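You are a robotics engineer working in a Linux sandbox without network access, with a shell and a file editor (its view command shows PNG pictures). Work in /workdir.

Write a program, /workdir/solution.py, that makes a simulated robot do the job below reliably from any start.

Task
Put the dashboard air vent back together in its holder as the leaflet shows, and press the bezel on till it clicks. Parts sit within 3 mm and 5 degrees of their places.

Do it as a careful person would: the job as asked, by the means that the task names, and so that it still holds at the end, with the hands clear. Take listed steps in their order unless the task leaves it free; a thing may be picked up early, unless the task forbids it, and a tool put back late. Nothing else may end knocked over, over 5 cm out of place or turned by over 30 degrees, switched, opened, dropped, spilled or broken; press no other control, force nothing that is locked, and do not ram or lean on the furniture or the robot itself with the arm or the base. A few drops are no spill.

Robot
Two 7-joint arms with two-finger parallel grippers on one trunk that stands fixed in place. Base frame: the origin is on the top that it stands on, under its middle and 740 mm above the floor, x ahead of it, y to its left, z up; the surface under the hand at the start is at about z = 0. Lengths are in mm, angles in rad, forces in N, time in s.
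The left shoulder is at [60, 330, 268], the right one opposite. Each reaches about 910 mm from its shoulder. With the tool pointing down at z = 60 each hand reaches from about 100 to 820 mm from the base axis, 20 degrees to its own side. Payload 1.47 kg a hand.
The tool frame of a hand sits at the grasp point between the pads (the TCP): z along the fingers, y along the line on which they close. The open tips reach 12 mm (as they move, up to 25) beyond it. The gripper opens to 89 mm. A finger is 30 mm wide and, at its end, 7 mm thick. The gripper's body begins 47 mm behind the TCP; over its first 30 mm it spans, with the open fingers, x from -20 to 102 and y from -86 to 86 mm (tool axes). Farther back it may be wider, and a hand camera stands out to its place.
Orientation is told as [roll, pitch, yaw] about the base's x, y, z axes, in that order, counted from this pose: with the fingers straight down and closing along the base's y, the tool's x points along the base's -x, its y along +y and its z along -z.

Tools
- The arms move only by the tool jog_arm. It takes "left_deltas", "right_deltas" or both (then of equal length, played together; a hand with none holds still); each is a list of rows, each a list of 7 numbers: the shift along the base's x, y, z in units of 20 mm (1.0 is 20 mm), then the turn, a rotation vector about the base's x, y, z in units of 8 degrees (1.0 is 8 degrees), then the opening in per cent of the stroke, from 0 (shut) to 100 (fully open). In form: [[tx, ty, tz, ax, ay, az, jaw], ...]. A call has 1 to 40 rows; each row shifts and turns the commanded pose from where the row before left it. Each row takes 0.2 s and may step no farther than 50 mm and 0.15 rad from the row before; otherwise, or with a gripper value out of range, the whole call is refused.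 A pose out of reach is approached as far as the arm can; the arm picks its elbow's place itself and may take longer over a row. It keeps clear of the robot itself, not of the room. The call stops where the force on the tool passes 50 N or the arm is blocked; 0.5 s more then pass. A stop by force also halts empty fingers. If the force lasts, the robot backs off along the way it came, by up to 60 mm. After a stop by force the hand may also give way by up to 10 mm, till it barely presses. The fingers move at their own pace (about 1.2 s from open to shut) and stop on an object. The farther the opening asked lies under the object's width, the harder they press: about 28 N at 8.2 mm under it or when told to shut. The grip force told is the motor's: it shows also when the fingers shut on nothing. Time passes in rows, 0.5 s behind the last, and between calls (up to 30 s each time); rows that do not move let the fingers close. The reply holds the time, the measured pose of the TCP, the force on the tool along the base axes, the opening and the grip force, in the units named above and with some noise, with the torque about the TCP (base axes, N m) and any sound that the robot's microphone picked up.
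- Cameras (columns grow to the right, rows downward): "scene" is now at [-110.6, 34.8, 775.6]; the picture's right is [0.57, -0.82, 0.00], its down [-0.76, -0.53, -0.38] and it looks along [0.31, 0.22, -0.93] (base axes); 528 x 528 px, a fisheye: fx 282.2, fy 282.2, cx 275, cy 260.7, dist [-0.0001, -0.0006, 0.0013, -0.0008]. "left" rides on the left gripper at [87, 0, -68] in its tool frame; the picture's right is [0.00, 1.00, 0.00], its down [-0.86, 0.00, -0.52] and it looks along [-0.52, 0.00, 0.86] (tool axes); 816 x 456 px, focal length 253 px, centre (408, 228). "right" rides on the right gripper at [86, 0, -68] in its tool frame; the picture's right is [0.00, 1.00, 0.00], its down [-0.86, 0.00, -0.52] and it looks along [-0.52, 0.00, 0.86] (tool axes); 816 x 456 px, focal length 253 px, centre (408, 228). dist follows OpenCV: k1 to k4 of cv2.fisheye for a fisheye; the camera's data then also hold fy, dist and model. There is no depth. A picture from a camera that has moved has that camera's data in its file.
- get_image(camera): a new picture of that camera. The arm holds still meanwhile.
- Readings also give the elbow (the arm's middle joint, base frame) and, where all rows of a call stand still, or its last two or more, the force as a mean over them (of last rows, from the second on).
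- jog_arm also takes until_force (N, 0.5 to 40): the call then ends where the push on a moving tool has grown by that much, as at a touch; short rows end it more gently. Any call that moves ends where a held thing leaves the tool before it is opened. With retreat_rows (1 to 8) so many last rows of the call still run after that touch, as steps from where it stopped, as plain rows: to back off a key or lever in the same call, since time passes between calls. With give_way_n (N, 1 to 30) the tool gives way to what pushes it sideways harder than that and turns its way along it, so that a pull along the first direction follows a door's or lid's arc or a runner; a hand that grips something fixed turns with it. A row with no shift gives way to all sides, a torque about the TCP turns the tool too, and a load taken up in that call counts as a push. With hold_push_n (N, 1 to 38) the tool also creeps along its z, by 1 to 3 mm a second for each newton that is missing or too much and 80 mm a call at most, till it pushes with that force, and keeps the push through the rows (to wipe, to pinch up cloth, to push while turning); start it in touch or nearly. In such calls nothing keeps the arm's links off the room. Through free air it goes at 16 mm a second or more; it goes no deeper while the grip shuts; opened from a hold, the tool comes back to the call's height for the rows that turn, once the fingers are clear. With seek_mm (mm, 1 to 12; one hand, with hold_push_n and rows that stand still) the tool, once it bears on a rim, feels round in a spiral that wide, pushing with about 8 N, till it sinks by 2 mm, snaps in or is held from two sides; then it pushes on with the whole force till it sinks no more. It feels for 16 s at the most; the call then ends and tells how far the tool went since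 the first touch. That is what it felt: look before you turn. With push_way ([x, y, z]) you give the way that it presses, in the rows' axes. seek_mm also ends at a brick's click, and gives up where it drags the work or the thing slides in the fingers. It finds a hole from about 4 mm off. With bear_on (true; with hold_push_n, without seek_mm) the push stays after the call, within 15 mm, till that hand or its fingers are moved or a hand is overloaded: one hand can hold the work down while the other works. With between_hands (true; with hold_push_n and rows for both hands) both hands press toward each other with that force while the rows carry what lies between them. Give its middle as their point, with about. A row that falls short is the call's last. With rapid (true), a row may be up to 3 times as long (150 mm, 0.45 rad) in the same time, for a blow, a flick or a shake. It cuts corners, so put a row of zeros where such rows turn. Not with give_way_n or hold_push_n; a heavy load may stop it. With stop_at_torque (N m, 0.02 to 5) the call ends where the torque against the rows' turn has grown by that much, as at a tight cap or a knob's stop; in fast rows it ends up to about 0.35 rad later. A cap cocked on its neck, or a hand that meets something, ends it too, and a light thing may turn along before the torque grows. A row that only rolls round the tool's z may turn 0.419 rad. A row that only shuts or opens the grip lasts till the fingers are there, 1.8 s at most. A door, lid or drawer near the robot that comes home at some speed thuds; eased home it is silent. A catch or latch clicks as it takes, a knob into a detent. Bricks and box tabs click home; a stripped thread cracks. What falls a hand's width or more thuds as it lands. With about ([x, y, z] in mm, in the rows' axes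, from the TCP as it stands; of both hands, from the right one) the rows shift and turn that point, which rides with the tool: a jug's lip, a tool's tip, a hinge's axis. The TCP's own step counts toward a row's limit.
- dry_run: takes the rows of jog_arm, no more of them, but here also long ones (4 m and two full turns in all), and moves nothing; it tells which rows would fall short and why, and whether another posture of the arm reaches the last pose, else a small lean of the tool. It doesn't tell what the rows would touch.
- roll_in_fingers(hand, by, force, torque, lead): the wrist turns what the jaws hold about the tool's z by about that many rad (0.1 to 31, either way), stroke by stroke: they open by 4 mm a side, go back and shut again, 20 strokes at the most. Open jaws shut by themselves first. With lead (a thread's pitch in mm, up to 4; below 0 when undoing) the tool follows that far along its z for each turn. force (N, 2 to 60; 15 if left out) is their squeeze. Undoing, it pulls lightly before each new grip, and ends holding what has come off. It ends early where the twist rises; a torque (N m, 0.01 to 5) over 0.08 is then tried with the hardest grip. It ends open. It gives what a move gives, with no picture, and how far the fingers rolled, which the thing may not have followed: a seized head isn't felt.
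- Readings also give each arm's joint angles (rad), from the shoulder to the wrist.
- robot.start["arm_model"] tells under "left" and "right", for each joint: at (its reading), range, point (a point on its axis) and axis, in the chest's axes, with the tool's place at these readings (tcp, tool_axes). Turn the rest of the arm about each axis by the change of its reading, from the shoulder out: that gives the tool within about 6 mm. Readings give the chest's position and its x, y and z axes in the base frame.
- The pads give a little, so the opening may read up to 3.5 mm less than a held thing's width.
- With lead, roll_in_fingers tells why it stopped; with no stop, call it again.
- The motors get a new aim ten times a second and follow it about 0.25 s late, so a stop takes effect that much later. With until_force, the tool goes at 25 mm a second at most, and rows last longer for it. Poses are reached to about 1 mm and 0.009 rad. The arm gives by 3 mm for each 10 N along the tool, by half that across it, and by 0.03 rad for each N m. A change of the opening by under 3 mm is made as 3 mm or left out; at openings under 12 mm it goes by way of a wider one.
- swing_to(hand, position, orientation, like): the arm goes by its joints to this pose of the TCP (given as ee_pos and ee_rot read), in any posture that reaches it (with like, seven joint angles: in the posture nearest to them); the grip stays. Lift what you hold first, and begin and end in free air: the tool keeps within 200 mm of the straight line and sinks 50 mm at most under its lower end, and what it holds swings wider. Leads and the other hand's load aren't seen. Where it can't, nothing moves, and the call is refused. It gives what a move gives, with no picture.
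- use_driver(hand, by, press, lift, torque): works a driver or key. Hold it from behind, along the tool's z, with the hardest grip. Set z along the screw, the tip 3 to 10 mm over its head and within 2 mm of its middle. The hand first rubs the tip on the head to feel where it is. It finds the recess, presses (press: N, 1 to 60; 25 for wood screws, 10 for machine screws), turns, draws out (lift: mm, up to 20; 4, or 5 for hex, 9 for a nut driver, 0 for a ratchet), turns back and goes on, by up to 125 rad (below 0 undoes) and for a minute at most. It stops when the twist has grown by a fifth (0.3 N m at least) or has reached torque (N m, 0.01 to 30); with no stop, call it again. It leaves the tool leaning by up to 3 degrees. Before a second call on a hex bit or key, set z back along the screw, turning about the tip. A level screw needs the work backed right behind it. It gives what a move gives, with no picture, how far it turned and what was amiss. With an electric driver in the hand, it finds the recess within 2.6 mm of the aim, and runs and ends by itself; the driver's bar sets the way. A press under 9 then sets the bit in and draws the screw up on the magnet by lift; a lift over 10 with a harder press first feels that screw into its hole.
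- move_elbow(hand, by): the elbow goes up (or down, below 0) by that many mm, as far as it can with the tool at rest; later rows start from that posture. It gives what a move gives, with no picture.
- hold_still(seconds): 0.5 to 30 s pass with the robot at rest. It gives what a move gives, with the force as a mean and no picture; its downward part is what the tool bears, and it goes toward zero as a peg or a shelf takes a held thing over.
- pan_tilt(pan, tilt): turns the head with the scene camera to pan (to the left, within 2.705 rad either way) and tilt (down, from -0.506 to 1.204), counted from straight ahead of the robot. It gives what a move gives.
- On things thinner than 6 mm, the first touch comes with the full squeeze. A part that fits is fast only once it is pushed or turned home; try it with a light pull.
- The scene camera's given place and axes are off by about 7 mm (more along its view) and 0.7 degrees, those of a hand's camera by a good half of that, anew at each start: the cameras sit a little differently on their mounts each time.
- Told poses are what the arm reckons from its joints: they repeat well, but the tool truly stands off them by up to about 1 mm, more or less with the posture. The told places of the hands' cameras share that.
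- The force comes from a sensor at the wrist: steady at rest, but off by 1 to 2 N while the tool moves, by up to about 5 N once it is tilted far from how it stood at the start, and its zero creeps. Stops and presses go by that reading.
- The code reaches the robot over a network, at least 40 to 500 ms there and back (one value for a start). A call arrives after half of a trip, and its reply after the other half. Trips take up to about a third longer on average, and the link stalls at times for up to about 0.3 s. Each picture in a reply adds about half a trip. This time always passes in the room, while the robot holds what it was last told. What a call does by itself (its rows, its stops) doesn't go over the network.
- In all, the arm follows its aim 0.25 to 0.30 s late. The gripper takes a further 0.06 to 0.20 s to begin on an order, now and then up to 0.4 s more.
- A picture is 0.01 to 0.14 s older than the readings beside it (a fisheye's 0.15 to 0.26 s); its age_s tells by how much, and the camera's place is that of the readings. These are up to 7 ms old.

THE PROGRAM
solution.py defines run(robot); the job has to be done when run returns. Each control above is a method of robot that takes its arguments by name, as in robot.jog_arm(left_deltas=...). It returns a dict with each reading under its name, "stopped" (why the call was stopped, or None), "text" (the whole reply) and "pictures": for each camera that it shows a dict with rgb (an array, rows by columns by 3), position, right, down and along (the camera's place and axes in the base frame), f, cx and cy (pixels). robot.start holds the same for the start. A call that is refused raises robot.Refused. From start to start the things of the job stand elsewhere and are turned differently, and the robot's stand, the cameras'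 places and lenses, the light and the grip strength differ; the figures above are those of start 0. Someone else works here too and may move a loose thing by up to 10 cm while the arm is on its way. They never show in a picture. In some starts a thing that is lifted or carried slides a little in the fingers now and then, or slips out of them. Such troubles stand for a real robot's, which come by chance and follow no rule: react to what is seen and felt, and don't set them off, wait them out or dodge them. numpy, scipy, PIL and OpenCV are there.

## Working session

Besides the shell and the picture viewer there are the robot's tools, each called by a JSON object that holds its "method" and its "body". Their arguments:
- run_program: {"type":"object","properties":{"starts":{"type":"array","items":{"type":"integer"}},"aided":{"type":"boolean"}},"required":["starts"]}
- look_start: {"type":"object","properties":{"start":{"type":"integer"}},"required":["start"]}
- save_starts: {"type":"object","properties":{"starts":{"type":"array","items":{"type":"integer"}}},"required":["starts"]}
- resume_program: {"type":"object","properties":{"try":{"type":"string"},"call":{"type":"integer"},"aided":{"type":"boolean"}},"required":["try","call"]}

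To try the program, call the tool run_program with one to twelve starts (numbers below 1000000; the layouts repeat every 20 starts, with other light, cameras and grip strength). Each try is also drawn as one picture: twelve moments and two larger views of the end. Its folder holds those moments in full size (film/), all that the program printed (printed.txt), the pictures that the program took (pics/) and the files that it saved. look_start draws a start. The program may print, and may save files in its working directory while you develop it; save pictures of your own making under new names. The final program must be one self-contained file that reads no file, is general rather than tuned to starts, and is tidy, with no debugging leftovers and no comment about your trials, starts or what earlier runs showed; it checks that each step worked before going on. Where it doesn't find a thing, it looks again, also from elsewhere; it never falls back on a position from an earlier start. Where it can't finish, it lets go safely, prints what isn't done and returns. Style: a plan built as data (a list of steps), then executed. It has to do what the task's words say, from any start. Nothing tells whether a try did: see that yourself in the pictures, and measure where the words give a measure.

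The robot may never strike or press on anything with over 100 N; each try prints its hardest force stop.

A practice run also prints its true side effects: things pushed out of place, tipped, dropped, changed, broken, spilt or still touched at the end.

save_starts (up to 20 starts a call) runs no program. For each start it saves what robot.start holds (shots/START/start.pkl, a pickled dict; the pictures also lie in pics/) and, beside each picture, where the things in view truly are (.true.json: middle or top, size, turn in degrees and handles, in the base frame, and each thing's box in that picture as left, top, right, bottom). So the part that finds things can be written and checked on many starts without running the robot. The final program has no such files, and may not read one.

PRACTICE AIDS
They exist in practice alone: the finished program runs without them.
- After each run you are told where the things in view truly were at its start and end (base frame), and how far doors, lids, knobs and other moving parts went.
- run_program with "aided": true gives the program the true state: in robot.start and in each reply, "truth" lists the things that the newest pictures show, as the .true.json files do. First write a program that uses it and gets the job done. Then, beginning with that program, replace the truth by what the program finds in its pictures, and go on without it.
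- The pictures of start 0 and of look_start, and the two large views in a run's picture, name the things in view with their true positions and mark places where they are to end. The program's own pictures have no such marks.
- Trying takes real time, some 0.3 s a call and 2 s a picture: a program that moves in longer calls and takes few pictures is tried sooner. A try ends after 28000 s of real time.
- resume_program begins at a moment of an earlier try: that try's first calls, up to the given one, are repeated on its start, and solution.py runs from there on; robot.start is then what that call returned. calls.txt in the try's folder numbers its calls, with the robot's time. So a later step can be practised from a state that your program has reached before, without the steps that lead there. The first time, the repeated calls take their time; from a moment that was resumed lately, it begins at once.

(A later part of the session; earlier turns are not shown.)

View /workdir/runs/039_start208/film.png

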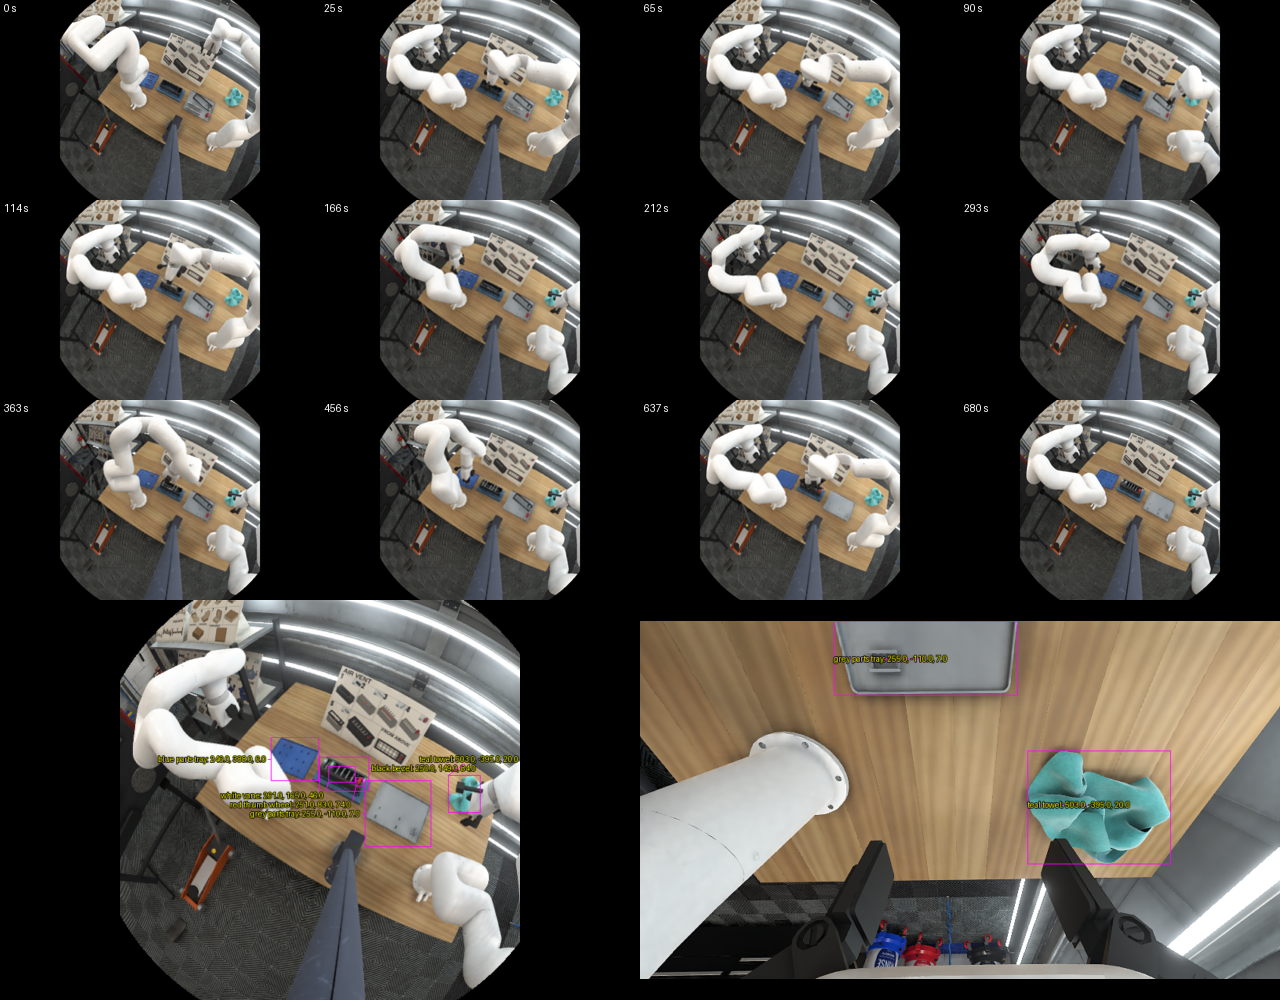

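View /workdir/runs/039_start206/film.png

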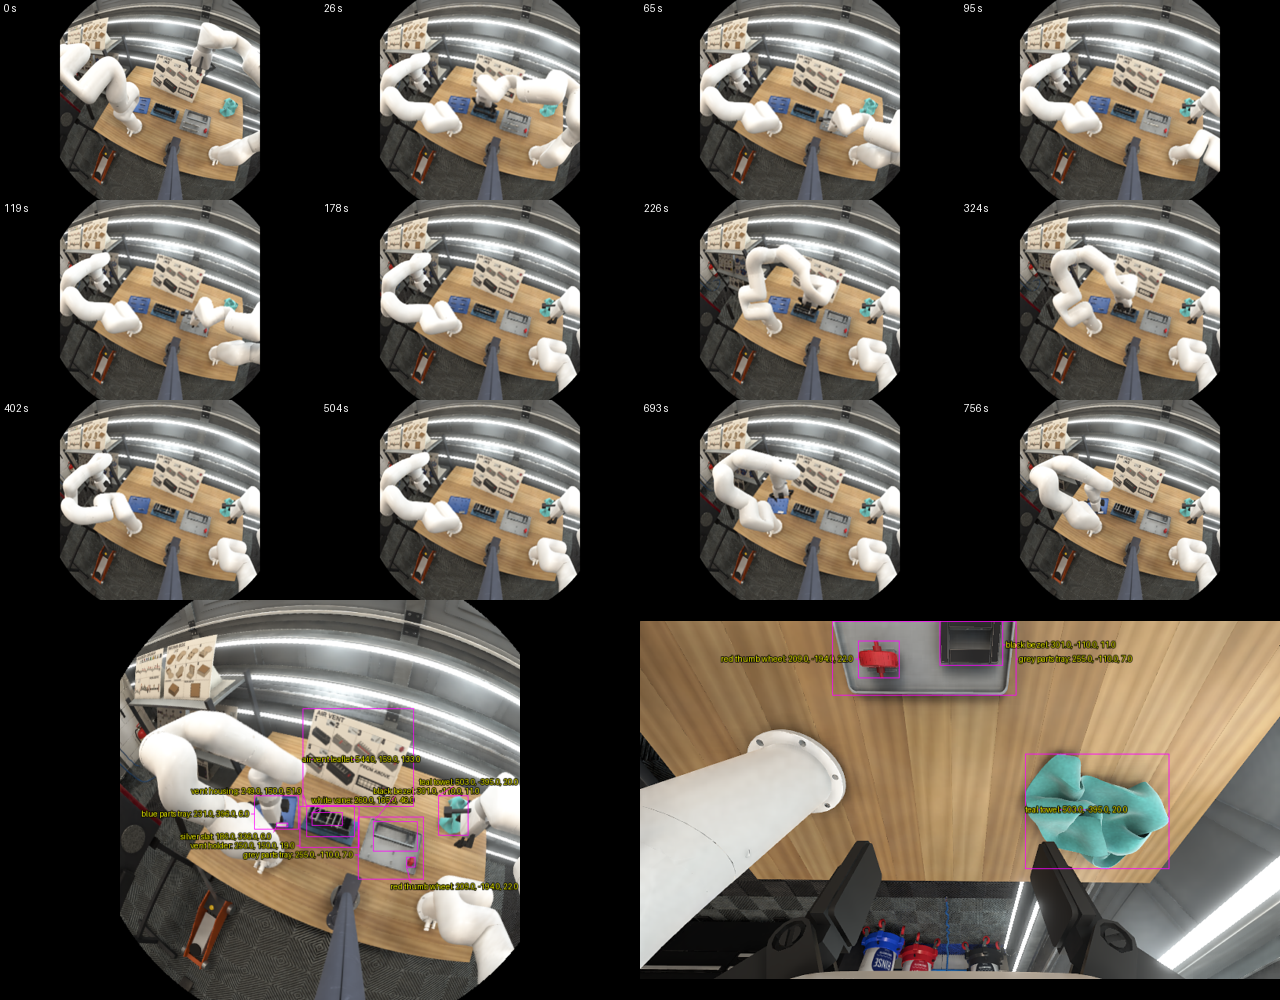

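```bash
cd /workdir; cp solution.py solution_039.py; cp -r src src_v8; sed -n 420,800p solution.py
```

```text
    mount = views[0].mount
    matches = []
    for view in views:
        own, _ = fit([view], shape, pose, (12, 12, 10, 0, 0, 0.03))
        own, support = fit([view], shape, own, (3, 3, 3, 0.02, 0.02, 0.02))
        if support < 0.5:
            return None
        matches.append(view.match(shape, own, 1.5))

    def placed(x):
        return pose @ pose_of((x[6], x[7], 0), x[8] / 100)

    def misses(x):
        mount[:] = x[:6] * MOUNT_SLACK
        wobble = x[9:].reshape(-1, 3)
        return np.concatenate([view.misfit(match, pose_of(0.4 * shift) @ placed(x)) * match[3]
                               for view, match, shift in zip(views, matches, wobble)] + [x[:6], x[9:]])

    x = least_squares(misses, np.zeros(9 + 3 * len(views)), max_nfev=15).x
    mount[:] = x[:6] * MOUNT_SLACK
    return placed(x)


def paint_map(view, paint, centre, height, radius):
    """How strongly a level square round a centre shows a paint, at 1 mm a pixel."""
    image = paint(cv2.GaussianBlur(view.rgb, (0, 0), 0.6))
    neutral = float(np.median(image))
    image[int(0.9 * len(image)):] = neutral
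    for shape, pose in view.screens:
        for corners in shape.prisms:
            outline = view.pixels(place_of(pose, corners.reshape(-1, 3))).clip(-4000, 4000)
            cv2.fillConvexPoly(image, cv2.convexHull(outline.astype(np.int32)), neutral)
    steps = np.arange(-radius, radius + 1.0)
    x, y = np.meshgrid(centre[0] + steps, centre[1] + steps)
    pixels = view.pixels(np.dstack([x, y, np.full_like(x, height)])).astype(np.float32)
    return cv2.remap(image, pixels, None, cv2.INTER_LINEAR, borderValue=neutral)


def hunches(view, paint, rest, centre, radius, count):
    """Rough level poses on a floor, within a radius of a centre on it, where all of a rest's probes show the paint."""
    half = radius + int(max(abs(x) + length for _, outer in rest.probes for x, _, length, _ in outer))
    plan = paint_map(view, paint, centre, centre[2] + rest.face, half)
    best, best_yaw = np.full(plan.shape, -np.inf), np.zeros(plan.shape)
    for yaw in np.arange(rest.yaws) * PI / rest.yaws:
        turn = cv2.getRotationMatrix2D((half, half), math.degrees(yaw), 1)
        upright = cv2.warpAffine(plan, turn, plan.shape, borderMode=cv2.BORDER_REPLICATE)

        def mean(patches):
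            return sum(np.roll(cv2.blur(upright, (2 * int(length) + 1, 2 * int(width) + 1)), (-int(y), -int(x)), (0, 1))
                       for x, y, length, width in patches) / len(patches)

        response = np.min([mean(inner) - mean(outer) for inner, outer in rest.probes], axis=0)
        response = cv2.warpAffine(response, turn, plan.shape, flags=cv2.INTER_LINEAR | cv2.WARP_INVERSE_MAP)
        best_yaw[response > best] = yaw
        best = np.maximum(best, response)
    y, x = np.mgrid[-half:half + 1, -half:half + 1]
    best[np.hypot(x, y) > radius] = 0
    found = []
    while len(found) < count and best.max() > 0.12:
        at = np.unravel_index(best.argmax(), best.shape)
        found.append(pose_of(np.add(centre, (x[at], y[at], 0)), best_yaw[at]))
        best[np.hypot(x - x[at], y - y[at]) < 14] = 0
    return found


@dataclass
class Sighting:
    pose: np.ndarray
    support: float
    rest: Rest

    def rules_out(self, other):
        """Whether a fainter sighting is of the same thing, and no close rival for the way in which it lies."""
        return distance(self.pose, other.pose) < 15 and (other.rest is self.rest or other.support < self.support - 0.1)


def detect(view, kind, centre, radius, count):
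    """Things of a kind that a picture shows within a radius of a centre on their floor, the clearest first."""
    found = []
    for rest in kind.rests:
        for rough in hunches(view, kind.paint, rest, centre, radius, count):
            pose, support = clearest(fit([view], kind.shape, rough @ pose_of(yaw=twin) @ rest.pose, rest.slack)
                                     for twin in rest.twins)
            if not kind.reversible:
                pose, support = clearest([(pose, support), refine([view], kind.shape, turned(pose, PI), rest.slack)])
            found.append(Sighting(pose, support, rest))
    distinct = []
    for sighting in sorted(found, key=lambda one: -one.support):
        if sighting.support > 0.3 and not any(other.rules_out(sighting) for other in distinct):
            distinct.append(sighting)
    return distinct


def examine(views, kind, sighting, way):
    """Settles a sighting on several views; it counts as raised along a way, or tilted, if that fits much better."""
    pose, slack = sighting.pose, np.array([4, 4, 4, *kind.sway])
    level, level_support = fit(views, kind.shape, pose, np.minimum(sighting.rest.slack, slack))
    free, _ = clearest(fit(views, kind.shape, pose_of(way * rise / way[2]) @ pose, slack) for rise in (-3, 3, 9, 15))
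    free, free_support = fit(views, kind.shape, free, slack / 2)
    if free_support > level_support + 0.08:
        return Sighting(free, free_support, sighting.rest)
    return Sighting(level, level_support, sighting.rest)


def level_slack(pose, shift, turn):
    """The slack, in its own frame, of a thing that can only slide and turn on a level floor."""
    upright = np.abs(pose[2, :3]) > 0.8
    return np.r_[shift * ~upright, turn * upright]


def prominence(views, shape, pose):
    """By how much a blade's long edges are plainer all along it than beyond its ends, as those of a rim are not."""
    end = shape.points[:, 0].max()
    beyond = np.linspace(end + 3, end + 18, 10)
    along, plainness, counts = np.r_[-beyond, np.linspace(6 - end, end - 6, 50), beyond], np.zeros(70), np.zeros(70)
    for view in views:
        points, _ = view.edges(shape, pose)
        for across in np.unique(points[np.abs(points[:, 0]) < end - 7, 1:].round(2), axis=0):
            line = place_of(pose, np.c_[along, np.tile(across, (70, 1))])
            pixels, seen = view.pixels(line), view.in_sight(line)
            normal = unit(pixels[-1] - pixels[0])[::-1] * [-1, 1]
            strength = view.contrast(pixels + np.array([[[-0.5]], [[0]], [[0.5]]]) * normal, normal).max(0)
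            plainness += seen * strength / (strength + 2)
            counts += seen
    plainness, counts = plainness.reshape(7, 10).sum(1), counts.reshape(7, 10).sum(1)
    means = plainness / np.maximum(counts, 1)
    return float(min(means[1:-1][counts[1:-1] > 0], default=0) - means[[0, -1]].max())


def find_room(view, shape, pose, grip, least):
    """A slide for a flat blade, of at least a given length, and a grip with which the fingers then find plain floor."""
    floor = pose_of(pose[:3, 3], yaw_of(pose @ inv(grip.held)))
    y, x = np.mgrid[-120:121, -120:121]
    points = place_of(floor, np.dstack([x, y, 0 * x]))
    plan = cv2.remap(view.tones, view.pixels(points).astype(np.float32), None, cv2.INTER_LINEAR)
    points, eye = points.reshape(-1, 3), view.camera()[:3, 3]
    blade = shape.hides(local(pose, points - (0, 0, 2)), local(pose, eye)).reshape(x.shape).astype(float)
    clutter = np.clip(norm(np.gradient(plan, axis=(0, 1)), axis=(0, 3)) - 0.4, 0, 1).astype(float)
    clutter[~view.in_sight(points).reshape(x.shape)] = 1
    clutter[cv2.dilate(blade, np.ones((7, 7))) > 0] = 0
    fingers = (np.abs(x) < 18) & (np.abs(np.abs(y + grip.held[1, 3]) - grip.opening / 2 - 2) < 8)
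    under_fingers, under_blade = (cv2.filter2D(clutter, -1, kernel)
                                  for kernel in (fingers.astype(float), cv2.erode(blade, np.ones((5, 5)))))
    along, across, shifts = np.mgrid[-40:41:2, -40:41:2, -grip.leeway:grip.leeway + 1:2].reshape(3, -1)
    length, sideways = np.hypot(along, across), np.abs(along * grip.held[1, 0] - across * grip.held[0, 0])
    swept = np.max([under_blade[120 + across * k // 8, 120 + along * k // 8] for k in range(9)], axis=0)
    cost = (under_fingers[120 + across, 120 + along + shifts] + 0.2 * np.abs(shifts)
            + 5 * swept + 0.3 * length + 0.8 * sideways + 10 * (length > 0) + 1e6 * (length < least))
    best = cost.argmin()
    return floor[:3, :2] @ (along[best], across[best]), replace(grip, held=pose_of((-shifts[best], 0, 0)) @ grip.held)

# ---------------------------------------------------------------- moving

WIDE = 88.7             # the fingers' full opening
CARRY = 148.0           # at this height of the TCP a held part clears everything
LOOK = 135.0            # and at this one the empty fingers do
EASY_YAW = -2.2         # round this yaw the hand cameras point away from the trunk and the arms' bases
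BASES = {"left": np.array([60.0, 330.0]), "right": np.array([60.0, -330.0])}


class Trouble(Exception):
    """Something did not go as it should."""


def stance(x, y, z, yaw, pitch=0.0, roll=0.0):
    """Where a hand is to be; the yaw counts whole turns of the wrist."""
    return np.array([x, y, z, yaw, pitch, roll], float)


def hand_pose(state):
    return pose_of(state[:3], *state[3:])


def backed(state, length):
    """The stance that far back along the fingers."""
    return np.r_[place_of(hand_pose(state), (0, 0, length)), state[3:]]


def wrist_of(state):
    return backed(state, 150)[:3]


def at_height(state, height):
    return np.r_[state[:2], height, state[3:]]


def lookout(spot, height, yaw):
    """A stance for looking, moved out to where the hand can turn beside the arms' bases."""
    for base in BASES.values():
        spot = base + (spot - base) * max(1, 185 / norm(spot - base))
    return stance(*spot, height, yaw)


class Arm:
    def __init__(self, robot, side, wrist, room, home, posture):
        self.robot, self.side, self.base = robot, side, BASES[side]
        self.wrist = wrist          # the middle of the hand's yaws, counted from the way the arm points
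        self.room = room            # how far from its own base the wrist had better stay
        self.home = home            # the stance in which it is out of the other arm's way
        self.posture = posture      # and its joint angles there
        self.reply, self.opening = robot.start, WIDE
        self.mount, self.calibrated = np.zeros(6), False
        self.load = None            # the width of what the fingers are to be holding
        self.taken_at = None        # the stance in which they took it
        self.aim = self.state(0.0)

    def read(self, name):
        return np.array(self.reply[f"{self.side}_{name}"], float)

    def state(self, yaw_near=None):
        roll, pitch, yaw = self.read("ee_rot")
        return stance(*self.read("ee_pos"), nearest(yaw, self.aim[3] if yaw_near is None else yaw_near), pitch, roll)

    def pose(self):
        return hand_pose(self.state())

    def middle_yaw(self, position):
        x, y = position[:2] - self.base
        return math.atan2(y, x) + self.wrist

    def stance_for(self, pose):
        yaw, pitch, roll = angles_of(pose)
        return stance(*pose[:3, 3], nearest(yaw, self.middle_yaw(pose[:3, 3])), pitch, roll)

    def strain(self, state):
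        """How awkward a stance is, for its yaw, for being near the wrist's stops and for leaning."""
        near_stop = max(0.0, abs(state[3] - self.middle_yaw(state)) - 2.9)
        return abs(state[3] - EASY_YAW) + 20 * near_stop + 20 * (1 - hand_pose(state)[2, 2])

    def rows(self, start, end, step):
        """Rows from one stance to another, on an arc that keeps its distance from the arm's own base."""
        def polar(state):
            x, y = state[:2] - self.base
            return np.r_[math.hypot(x, y), math.atan2(y, x), state[2:]]

        a, b = polar(start), polar(end)
        length = norm((b - a)[:3] * [1, max(a[0], b[0]), 1])
        way = np.linspace(a, b, 1 + math.ceil(max(length / step, norm((b - a)[3:]) / 0.135, 1)))
        way[:, :2] = self.base + way[:, :1] * np.c_[np.cos(way[:, 1]), np.sin(way[:, 1])]
        turns = Rotation.from_euler("xyz", way[:, :2:-1])
        spins = np.degrees((turns[1:] * turns[:-1].inv()).as_rotvec()) / 8
        return np.c_[np.diff(way[:, :3], axis=0) / 20, spins, np.full(len(spins), self.jaw())].tolist()

    def jaw(self):
        return min(100.0, 100 * self.opening / WIDE)

    def jog(self, rows, **options):
        self.reply = self.robot.jog_arm(**{f"{self.side}_deltas": rows}, **options)

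    def above(self, state):
        """The stance over another one at which the hand and its load clear everything."""
        return at_height(state, max(state[2], CARRY if self.load else LOOK))

    def reaches(self, target, *onward):
        """Whether the arm could travel to a stance, and go on from there through others."""
        way = [self.aim, self.above(self.aim), self.above(target), target, *onward]
        rows = [row for start, end in zip(way, way[1:]) for row in self.rows(start, end, 60)]
        return len(rows) > 40 or "every row" in self.robot.dry_run(**{f"{self.side}_deltas": rows})["text"]

    def go(self, target, step=40.0, touch=None):
        """Moves toward a stance, with touch only until something pushes back; tells whether the way was free."""
        rows, halfway = self.rows(self.aim, target, step), (self.aim[3] + target[3]) / 2
        for first in range(0, len(rows), 40):
            self.jog(rows[first:first + 40], **({"until_force": touch} if touch else {}))
            if self.reply["stopped"]:
                break
        now, stopped, text = self.state(halfway), self.reply["stopped"], self.reply["text"]
        arrived = not stopped and "out of reach" not in text and norm((now - target)[:3]) < 3.5
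        self.aim = target.copy() if arrived else now
        dropped = "held thing left the tool" in text
        if self.load and (dropped or abs(self.read("width") - self.load) > 1 + 0.2 * self.load):
            self.load = None
            raise Trouble("the part slipped out of the fingers")
        return dropped or not stopped

    def move(self, target, step=40.0, touch=None, within=4.0):
        """Moves through free air to a stance, or to within so many mm of it."""
        for _ in range(2):
            if not self.go(target, step, touch):
                raise Trouble(f"the {self.side} hand met something on its way")
            if norm((self.aim - target) * [1, 1, 1, 50, 50, 50]) <= within:
                return
        raise Trouble(f"the {self.side} hand cannot get to {np.round(target[:3])}")

    def rise(self, height, step=20.0):
        if self.aim[2] < height - 1:
            self.move(at_height(self.aim, height), step, within=8)

    def travel(self, target, opening=None):
        """Goes up, across and, feeling its way, down to a stance; the fingers take a new opening on the way."""
        self.rise(self.above(self.aim)[2])
        self.opening = self.opening if opening is None else opening
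        self.move(self.above(target), within=40)
        if self.above(target)[2] > target[2] + 1:
            self.move(target, 5, touch=6)

    def swing(self, target, posture):
        """Goes by the joints to an upright stance, in the posture nearest to a given one."""
        self.reply = self.robot.swing_to(hand=self.side, position=target[:3].tolist(),
                                         orientation=[0, 0, float(target[3])], like=posture)
        self.aim = self.state(target[3])

    def go_home(self):
        """Goes out of the way, and takes back the drift of the elbow."""
        if norm((self.aim - self.home)[:4]) > 3:
            self.travel(self.home, WIDE)
        if np.abs(self.read("joint angles") - self.posture).max() > 0.3:
            with suppress(self.robot.Refused):
                self.swing(self.home, self.posture)

    def corrected(self, target, gain=0.7):
        """A stance shifted against the error with which the arm now follows its aim."""
        return target + gain * (self.aim - self.state()) * [1, 1, 1, 1, 0, 0]

    def grip(self, opening):
        self.opening = opening
        self.jog([[0, 0, 0, 0, 0, 0, self.jaw()]])
        return float(self.read("width"))

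    def pinch(self):
        """Bears on the floor that the fingertips touch and draws them slowly together along it."""
        self.go(backed(self.aim, -3), 2)
        self.jog([[0, 0, 0, 0, 0, 0, 100 * (self.opening - closed) / WIDE] for closed in range(1, 17)])

    def release(self):
        """Opens the fingers just enough and draws them back."""
        width, self.load = self.load, None
        self.grip(4.4 + 1.08 * width)
        self.move(backed(self.aim, 14), 6, within=12)

    def put_back(self):
        """Sets whatever the fingers still hold down where it was taken, or else on what is below."""
        if self.load:
            with suppress(Trouble):
                self.travel(at_height(self.taken_at, self.taken_at[2] + 20))
        if self.load:
            with suppress(Trouble):
                self.go(at_height(self.aim, 20), 4, touch=3)
                self.release()

    def look(self, screens=()):
        picture = self.robot.get_image(camera=self.side)["pictures"][self.side]
        view = View(picture, self.mount, self.pose(), float(self.read("width")))
        view.screens += screens
        return view

    def look_round(self, pose, screens):
        """Two pictures of a thing, first from its side and then along it."""
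        def easiest(yaws, ahead):
            spots = [lookout(pose[:2, 3] + ahead * np.array([math.cos(yaw), math.sin(yaw)]), LOOK, yaw) for yaw in yaws]
            return min((self.stance_for(hand_pose(spot)) for spot in spots), key=self.strain)

        along = easiest([yaw_of(pose), yaw_of(pose) + PI], 0)
        views = []
        for state in (easiest([along[3] - 1.3, along[3] + 1.3], 20), along):
            self.travel(state, WIDE)
            views.append(self.look(screens))
        return views


# ---------------------------------------------------------------- the job

HOUSING_LOOKOUTS = [stance(230, 40, 270, 0), stance(280, 180, 270, -PI / 2), stance(280, -130, 270, -PI / 2)]
PART_LOOKOUTS = {"left": [(0, 230), (0, 370), (50, 110), (20, -40), (10, -200)],       # counted from the housing
                 "right": [(10, -270), (10, -130), (40, -400), (20, 0), (20, 170)]}
OTHER = {"left": "right", "right": "left"}
AHEAD = 120             # the hands stay within so much of the housing, since the leaflet stands behind it
BAY = (-15, 0, 0)       # the middle of the housing's large bay
FEELERS = [(0, 0), (1.2, 0), (-1.2, 0), (0.5, 1.3), (-0.5, -1.3), (2.3, 0), (-2.3, 0),
           (-0.6, 1.3), (0.6, -1.3), (1.7, 0.7), (-1.7, -0.7), (3.3, 0), (-3.3, 0)]
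PUSHES = (10, 16, 21, 26, 30, 34, 38)
TRIES = 12


class Job:
    def __init__(self, robot):
        self.robot = robot
        self.arms = {
            "left": Arm(robot, "left", wrist=-0.5, room=130, home=stance(170, 580, 200, -PI / 2),
                        posture=[0.5, -0.6, -1.2, 2.3, 2.5, -1.2, -1.9]),
            "right": Arm(robot, "right", wrist=-PI, room=215, home=stance(290, -300, 200, -PI / 2),
```

```bash
cd /workdir; sed -n 800,1141p solution.py
```

```text
            "right": Arm(robot, "right", wrist=-PI, room=215, home=stance(290, -300, 200, -PI / 2),
                         posture=[0.1, -0.9, 0, 2.8, 0, 1.2, -1.45])}
        self.housing = None
        self.fitted = []            # (kind, seat in the housing) of the parts that are in
        self.misses = []            # the poses at which a part was seen but not got,
        self.vain_grasps = []       # and the stances in which the hands failed to get it
        self.bias = defaultdict(lambda: np.zeros(2))        # by grip: how far beside the aim parts have gone in

    # -------- getting ready

    def unfold_left_arm(self):
        """Brings the left arm into the posture in which it can work close to its own base."""
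        arm = self.arms["left"]
        arm.move(stance(167, 715, 220, 0))
        arm.swing(stance(113.5, 523, 170, -PI / 2), [-0.4, -0.45, -0.66, 2.56, 2.81, -0.97, -2.39])
        arm.go_home()

    def make_way_for(self, side):
        self.arms[OTHER[side]].go_home()
        return self.arms[side]

    def find_housing(self):
        arm = self.make_way_for("right")
        for spot in HOUSING_LOOKOUTS:
            arm.travel(spot, WIDE)
            for sighting in detect(arm.look(), HOUSING, (*spot[:2], 0), 260, 2):
                if sighting.support > HOUSING.clear:
                    self.housing = pose_of((*sighting.pose[:2, 3], 0), yaw_of(sighting.pose))
                    return
        raise Trouble("the housing is nowhere to be seen")

    def take_turn(self, side):
        """Sends the other hand out of the way; the first time, calibrates this hand's camera on the housing."""
        if self.housing is None:
            self.find_housing()
        arm = self.make_way_for(side)
        if not arm.calibrated:
            middle, yaw = self.housing[:2, 3], nearest(yaw_of(self.housing), EASY_YAW, PI)
            views = []
            for shift, height, turn in (((20, 70 * np.sign(arm.base[1])), 200, 0), ((0, 0), LOOK, 0),
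                                        ((-15, 0), LOOK, PI / 2), ((0, 0), LOOK, PI)):
                spot = lookout(middle + shift, height, yaw - turn)
                if arm.reaches(spot):
                    arm.travel(spot, WIDE)
                    views.append(arm.look(self.screens()[1:]))
            self.housing = calibrate(views, HOUSING.shape, self.housing) if len(views) > 1 else None
            if self.housing is None:
                raise Trouble("the housing is not where it was seen")
            arm.calibrated = True
        return arm

    # -------- looking

    def screens(self):
        """The shapes and poses of the housing and of what is in it."""
        return [(HOUSING.shape, self.housing)] + [(kind.shape, self.housing @ seat) for kind, seat in self.fitted]

    def see_housing(self, views):
        """Measures the housing anew, since it has play in its holder."""
        self.housing, support = fit(views, HOUSING.shape, self.housing, (3, 3, 0, 0, 0, 0.02))
        if support < 0.42:
            self.housing = None
            raise Trouble("the housing is not where it was seen")

    def in_housing(self, point, margin=5):
        return bool((np.abs(local(self.housing, point)[:2]) < (83 + margin, 27 + margin)).all())

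    def is_seated(self, kind, sighting, seat):
        """Whether no point of a part is more than a little off its place, but for a slight swing on its pins."""
        points, swing = kind.shape.points, np.clip(angles_of(sighting.pose)[2], -0.2, 0.2) * (kind is not BEZEL)
        seen = local(self.housing @ seat, place_of(sighting.pose @ pose_of(roll=-swing), points))
        flips = ([1, 1, 1], [-1, -1, 1])[:1 + kind.reversible]
        return min(norm(seen - points * flip, axis=1).max() for flip in flips) < 4

    def misses_at(self, pose):
        return sum(distance(pose, miss) < 8 for miss in self.misses)

    def is_loose_part(self, views, kind, sighting):
        """Whether a sighting is no look-alike, no known thing, and not one that was reached for twice in vain."""
        points, middle = place_of(sighting.pose, kind.shape.points), sighting.pose[:3, 3]
        inside = sum(shape.holders(local(pose, points)) for shape, pose in self.screens())
        in_mid_air = middle[2] > 55 and not self.in_housing(middle)
        return (not in_mid_air and np.mean(inside > 0) < 0.25 and self.misses_at(sighting.pose) < 2
                and not any(self.is_seated(kind, sighting, seat) for other, seat in self.fitted if other is kind)
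                and (kind not in (VANE, SLAT) or prominence(views, kind.shape, sighting.pose) > 0.18))

    def confirm(self, views, kind, centre, radius, count):
        """A loose part round a centre that the last view shows and that all views bear out, if there is one."""
        for rough in detect(views[-1], kind, centre, radius, count):
            sighting = examine(views, kind, rough, views[-1].camera()[:3, 3] - rough.pose[:3, 3])
            if sighting.support > kind.clear and self.is_loose_part(views, kind, sighting):
                return sighting
        return None

    def look_closer(self, arm, kind, pose, radius):
        views = arm.look_round(pose, [(HOUSING_BULK, self.housing)])
        return self.confirm(views, kind, (*pose[:2, 3], 4), radius, 2)

    def search(self, arm, kind):
        """Looks for a part beside the housing; upright ones come first, which makes room round a fallen one."""
        arm.go_home()
        for shift in PART_LOOKOUTS[arm.side]:
            spot = lookout(self.housing[:2, 3] + shift, 200, -PI / 2)
            if not arm.reaches(spot):
                continue
            arm.travel(spot, WIDE)
            view = arm.look([(HOUSING_BULK, self.housing)])
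            roughs = [rough for rough in detect(view, kind, (spot[0], spot[1] + 30, 4), 170, 5)
                      if rough.support > 0.42 and rough.pose[0, 3] < self.housing[0, 3] + AHEAD
                      and self.is_loose_part([view], kind, rough)]
            roughs.sort(key=lambda rough: (rough.rest is not kind.rests[0], -rough.support))
            for rough in roughs[:4]:
                with suppress(Trouble):
                    sighting = self.look_closer(arm, kind, rough.pose, 18)
                    if sighting:
                        return sighting
        return None

    def inspect(self, arm, kind, seat):
        """Looks for a part in its seat, or else astray in or on the housing."""
        views = arm.look_round(self.housing @ seat, self.screens()[1:])
        if kind is not BEZEL:
            self.see_housing(views)
            for view in views:
                view.screens.append((HOUSING.shape, self.housing))
        sighting = examine(views, kind, Sighting(self.housing @ seat, 0, kind.rests[0]), np.array([0, 0, 1]))
        if sighting.support > (0.45 if self.is_seated(kind, sighting, seat) else kind.clear):
            return sighting
        return (self.confirm(views, kind, place_of(self.housing, (0, 0, RIM)), 90, 2)
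                or self.confirm(views, kind, place_of(self.housing, (0, 0, RIM - 23)), 90, 2))

    # -------- handling

    def awkwardness(self, arm, state, part):
        """The strain of a stance, and how near it brings the arm to its own base or the hand to the housing."""
        hand, camera = hand_pose(state), place_of(hand_pose(state), (-70, 0, 47))
        cramp = max(0.0, arm.room - norm(wrist_of(state)[:2] - arm.base))
        inward = (place_of(self.housing, BAY) - part[:3, 3]) * [1, 1, 0] * self.in_housing(part[:3, 3])
        return (arm.strain(state) + cramp / 10 - hand[:3, 2] @ inward / max(1, norm(inward) / 10)
                + 4 * (camera[2] < RIM and self.in_housing(camera, 45)))

    def plan_grasp(self, arm, sighting):
        """The easiest stance that has not yet failed to take a part, and the pose that it will have in the hand."""
        def cost(way):
            repeats = sum(norm(wrist_of(way[0]) - wrist_of(vain)) < 15 for vain in self.vain_grasps)
            return self.awkwardness(arm, way[0], part) + 6 * repeats

        grip, (yaw, pitch, roll) = sighting.rest.grip, angles_of(sighting.pose)
        if not grip.follows_roll:
            roll = angles_of(sighting.rest.pose)[2]
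        part = pose_of(sighting.pose[:3, 3], yaw, pitch, roll)
        ways = [(arm.stance_for(part @ pose_of(roll=lean) @ inv(held)), held)
                for held in [pose_of(yaw=flip) @ grip.held for flip in (0, PI)[:1 + grip.either_way]]
                for lean in np.linspace(-grip.lean, grip.lean, 7)]
        for grasp, held in sorted(ways, key=cost):
            if arm.reaches(backed(grasp, 27), backed(grasp, -3)):
                return grasp, held.copy()
        raise Trouble(f"the {arm.side} hand cannot reach the part")

    def slide_blade(self, arm, part, slide):
        """Draws a flat blade over the floor under the shut fingertips; it lags a little behind them."""
        middle = place_of(part, (0, 0, -4)) + (0, 0, 22)
        touch = min((arm.stance_for(pose_of(middle, yaw_of(part) + flip)) for flip in (0, PI)), key=arm.strain)
        arm.travel(backed(touch, 24), 0)
        arm.go(arm.corrected(touch), 4, touch=3)
        arm.go(arm.aim + stance(*(slide + 4 * unit(slide) - (0, 0, 0.5)), 0), 4)

    def make_room(self, arm, kind, sighting):
        """Settles where the fingers are to take a flat blade, sliding it first if they would land on something."""
        for slides_left in (2, 1, 0):
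            part, view = sighting.pose, arm.look([(HOUSING_BULK, self.housing)])
            slide, grip = find_room(view, kind.shape, part, sighting.rest.grip, 8 * self.misses_at(part))
            if not slide.any() or not slides_left:
                return replace(sighting, rest=replace(sighting.rest, grip=grip))
            self.slide_blade(arm, part, slide)
            sighting = self.look_closer(arm, kind, pose_of(slide) @ part, 18 + int(norm(slide)))
            if sighting is None or not sighting.rest.grip.off_floor:
                raise Trouble(f"the {kind.name} does not lie where it was slid")

    def pick(self, arm, kind, sighting):
        """Takes hold of a part, after a last look at it; gives its pose in the hand."""
        grip, part = sighting.rest.grip, sighting.pose
        self.misses.append(part)
        grasp, held = self.plan_grasp(arm, sighting)
        self.vain_grasps.append(grasp)
        arm.travel(backed(grasp, 27), grip.opening)
        seen, support = fit([arm.look(self.screens())], kind.shape, part, level_slack(part, 3, 0.03))
        if support < 0.42:
            raise Trouble(f"the {kind.name} is no longer where it was seen")
        grasp[:4] += *(seen - part)[:3, 3], nearest(yaw_of(seen) - yaw_of(part), 0)
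        arm.go(arm.corrected(backed(grasp, -4 * grip.off_floor)), 4, touch=4)
        if norm((arm.state() - grasp)[:3]) > 5:
            raise Trouble(f"the fingers did not get round the {kind.name}")
        held[0, 3], _, held[2, 3] = local(arm.pose(), seen[:3, 3])
        if grip.off_floor:
            arm.pinch()
        if not -min(3.5, grip.width / 2) < arm.grip(0) - grip.width < 1.5:
            arm.grip(grip.opening)
            raise Trouble(f"the fingers did not close on the {kind.name}")
        arm.load, arm.taken_at = grip.width, grasp
        del self.misses[-1], self.vain_grasps[-1]
        return held

    def over_seat(self, arm, seat, carried, height, shift=(0, 0)):
        """The stance that has a part at a height over its seat, or a shift beside that."""
        return arm.stance_for(self.housing @ seat @ pose_of((*shift, height - seat[2, 3])) @ inv(carried))

    def plan_entry(self, arm, kind, grip, held, seat):
        """The easiest turn, out of its pose in the seat, with which the hand can let go of a part."""
        turns = [pose_of(yaw=flip, roll=swing)
                 for flip in (0, PI)[:1 + kind.reversible] for swing in (grip.swing, -grip.swing)]
        ways = [(self.over_seat(arm, seat, held @ inv(turn), grip.let_go), turn) for turn in turns]
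        for state, turn in sorted(ways, key=lambda way: self.awkwardness(arm, way[0], self.housing @ seat)):
            if arm.reaches(state):
                return turn
        raise Trouble(f"the {arm.side} hand cannot reach the {kind.name}'s seat")

    def see_held(self, arm, kind, grip, held):
        """Measures the housing, and how a part has slid in the fingers but for a turn about its pins."""
        view = arm.look(self.screens()[1:])
        expected = view.hand_pose @ held
        pose, support = fit([view], kind.shape, expected, grip.slide)
        slid = inv(expected) @ pose if support > 0.35 else np.eye(4)
        view.screens.append((kind.shape, expected @ slid))
        self.see_housing([view])
        return held @ pose_of(slid[:3, 3], *angles_of(slid)[:2])

    def insert(self, arm, kind, grip, held, seat):
        """Lowers a held part into its seat, feeling round where it catches, and lets go."""
        def lower(shift):
            for height, step, gain in ((grip.catches + 6, 4, 0.7), (grip.let_go, 2, 0.5)):
                target = self.over_seat(arm, seat, held @ inv(turn), height, self.bias[grip] + shift)
                if not arm.go(arm.corrected(target, gain), step, touch=3):
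                    break
            return place_of(arm.pose(), held[:3, 3])[2]

        turn = self.plan_entry(arm, kind, grip, held, seat)
        arm.rise(arm.aim[2] + 20, 7)
        arm.travel(self.over_seat(arm, seat, held @ inv(turn), 116))
        held = self.see_held(arm, kind, grip, held)
        heights = {}
        for shift in FEELERS:
            heights[shift] = lower(shift)
            if heights[shift] < grip.entered:
                self.bias[grip] += 0.7 * np.array(shift)
                break
            arm.rise(arm.aim[2] + max(8, grip.catches + 8 - heights[shift]), 8)
        else:
            if min(heights.values()) > grip.entered + 5:
                raise Trouble(f"the {kind.name} finds no way into the housing")
            lower(min(heights, key=heights.get))
        arm.release()

    def fit_part(self, kind, side, seat):
        """Puts a part in and looks whether it sits; takes it up again if not, if need be with the other hand."""
        self.misses, self.vain_grasps = [], []
        for attempt in range(TRIES + 1):
            try:
                arm = self.take_turn(side)
                sighting = self.inspect(arm, kind, seat) if attempt else None
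                if sighting and self.is_seated(kind, sighting, seat):
                    self.fitted.append((kind, seat))
                    return
                if attempt == TRIES:
                    break
                sighting = sighting or self.search(arm, kind)
                if sighting is None:
                    side, self.misses = OTHER[side], []
                    raise Trouble(f"the {arm.side} hand sees no {kind.name} that it can take")
                if sighting.rest.grip.off_floor and not self.in_housing(sighting.pose[:3, 3]):
                    sighting = self.make_room(arm, kind, sighting)
                self.insert(arm, kind, sighting.rest.grip, self.pick(arm, kind, sighting), seat)
            except (Trouble, self.robot.Refused) as trouble:
                print(f"Trying again, as {trouble}")
                self.arms[side].put_back()
        raise Trouble(f"the {kind.name} would not go in")

    def press_once(self, arm):
        """Presses with the open fingertips on the bezel's long bars, harder and harder; tells whether it clicked."""
        yaw = nearest(yaw_of(self.housing) - 1.017, EASY_YAW, PI)
        arm.travel(stance(*self.housing[:2, 3], 112, yaw), WIDE)
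        if arm.go(arm.corrected(stance(*self.housing[:2, 3], 98, yaw)), 2, touch=3):
            raise Trouble("the fingers found no bezel to press")
        slip = np.zeros(2)
        for force in PUSHES:
            arm.jog([[*(slip / 40).tolist(), 0, 0, 0, 0, 100]] * 2 + [[0, 0, 0, 0, 0, 0, 100]] * 5, hold_push_n=force)
            arm.aim, slip = arm.state(), 0.3 * arm.read("wrist_force")[:2]
            if "heard: snap" in arm.reply["text"] or arm.reply["stopped"]:
                break
        else:
            arm.go(at_height(arm.aim, arm.aim[2] - 14), 1)
        return "heard: snap" in arm.reply["text"]

    def press_bezel(self):
        for _ in range(3):
            arm = self.take_turn("right")
            clicked = self.press_once(arm)
            arm.rise(LOOK, 8)
            if clicked:
                return
        raise Trouble("the bezel did not click")

    def clear_hands(self):
        for arm in self.arms.values():
            arm.put_back()
            arm.go_home()


# ---------------------------------------------------------------- the plan

@dataclass
class Step:
    title: str
    action: object
    arguments: tuple = ()


PLAN = [
    Step("unfold the left arm", Job.unfold_left_arm),
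    Step("find the housing in its holder", Job.find_housing),
    *[Step(f"lay in vane {n}", Job.fit_part, (VANE, "right", pose_of((-15, y, 50))))
      for n, y in enumerate((11, -11), 1)],
    *[Step(f"lay in slat {n}", Job.fit_part, (SLAT, "left", pose_of((SLAT_NOTCHES[k], 0, 74), PI / 2)))
      for n, k in enumerate((0, 5, 1, 4, 2, 3), 1)],
    Step("lay in the thumb wheel", Job.fit_part, (WHEEL, "right", pose_of((66, 0, 74)))),
    Step("lay the bezel on, its small window over the wheel", Job.fit_part, (BEZEL, "right", pose_of((0, 0, 85)))),
    Step("press the bezel on till it clicks", Job.press_bezel),
    Step("take the hands clear", Job.clear_hands),
]


def run(robot):
    job = Job(robot)
    for number, step in enumerate(PLAN):
        try:
            step.action(job, *step.arguments)
        except (Trouble, robot.Refused) as trouble:
            print(f"Stopped, as {trouble}. Not done: " + "; ".join(left.title for left in PLAN[number:]))
            with suppress(Trouble, robot.Refused):
                job.clear_hands()
            return
        print(f"Done: {step.title}")
```

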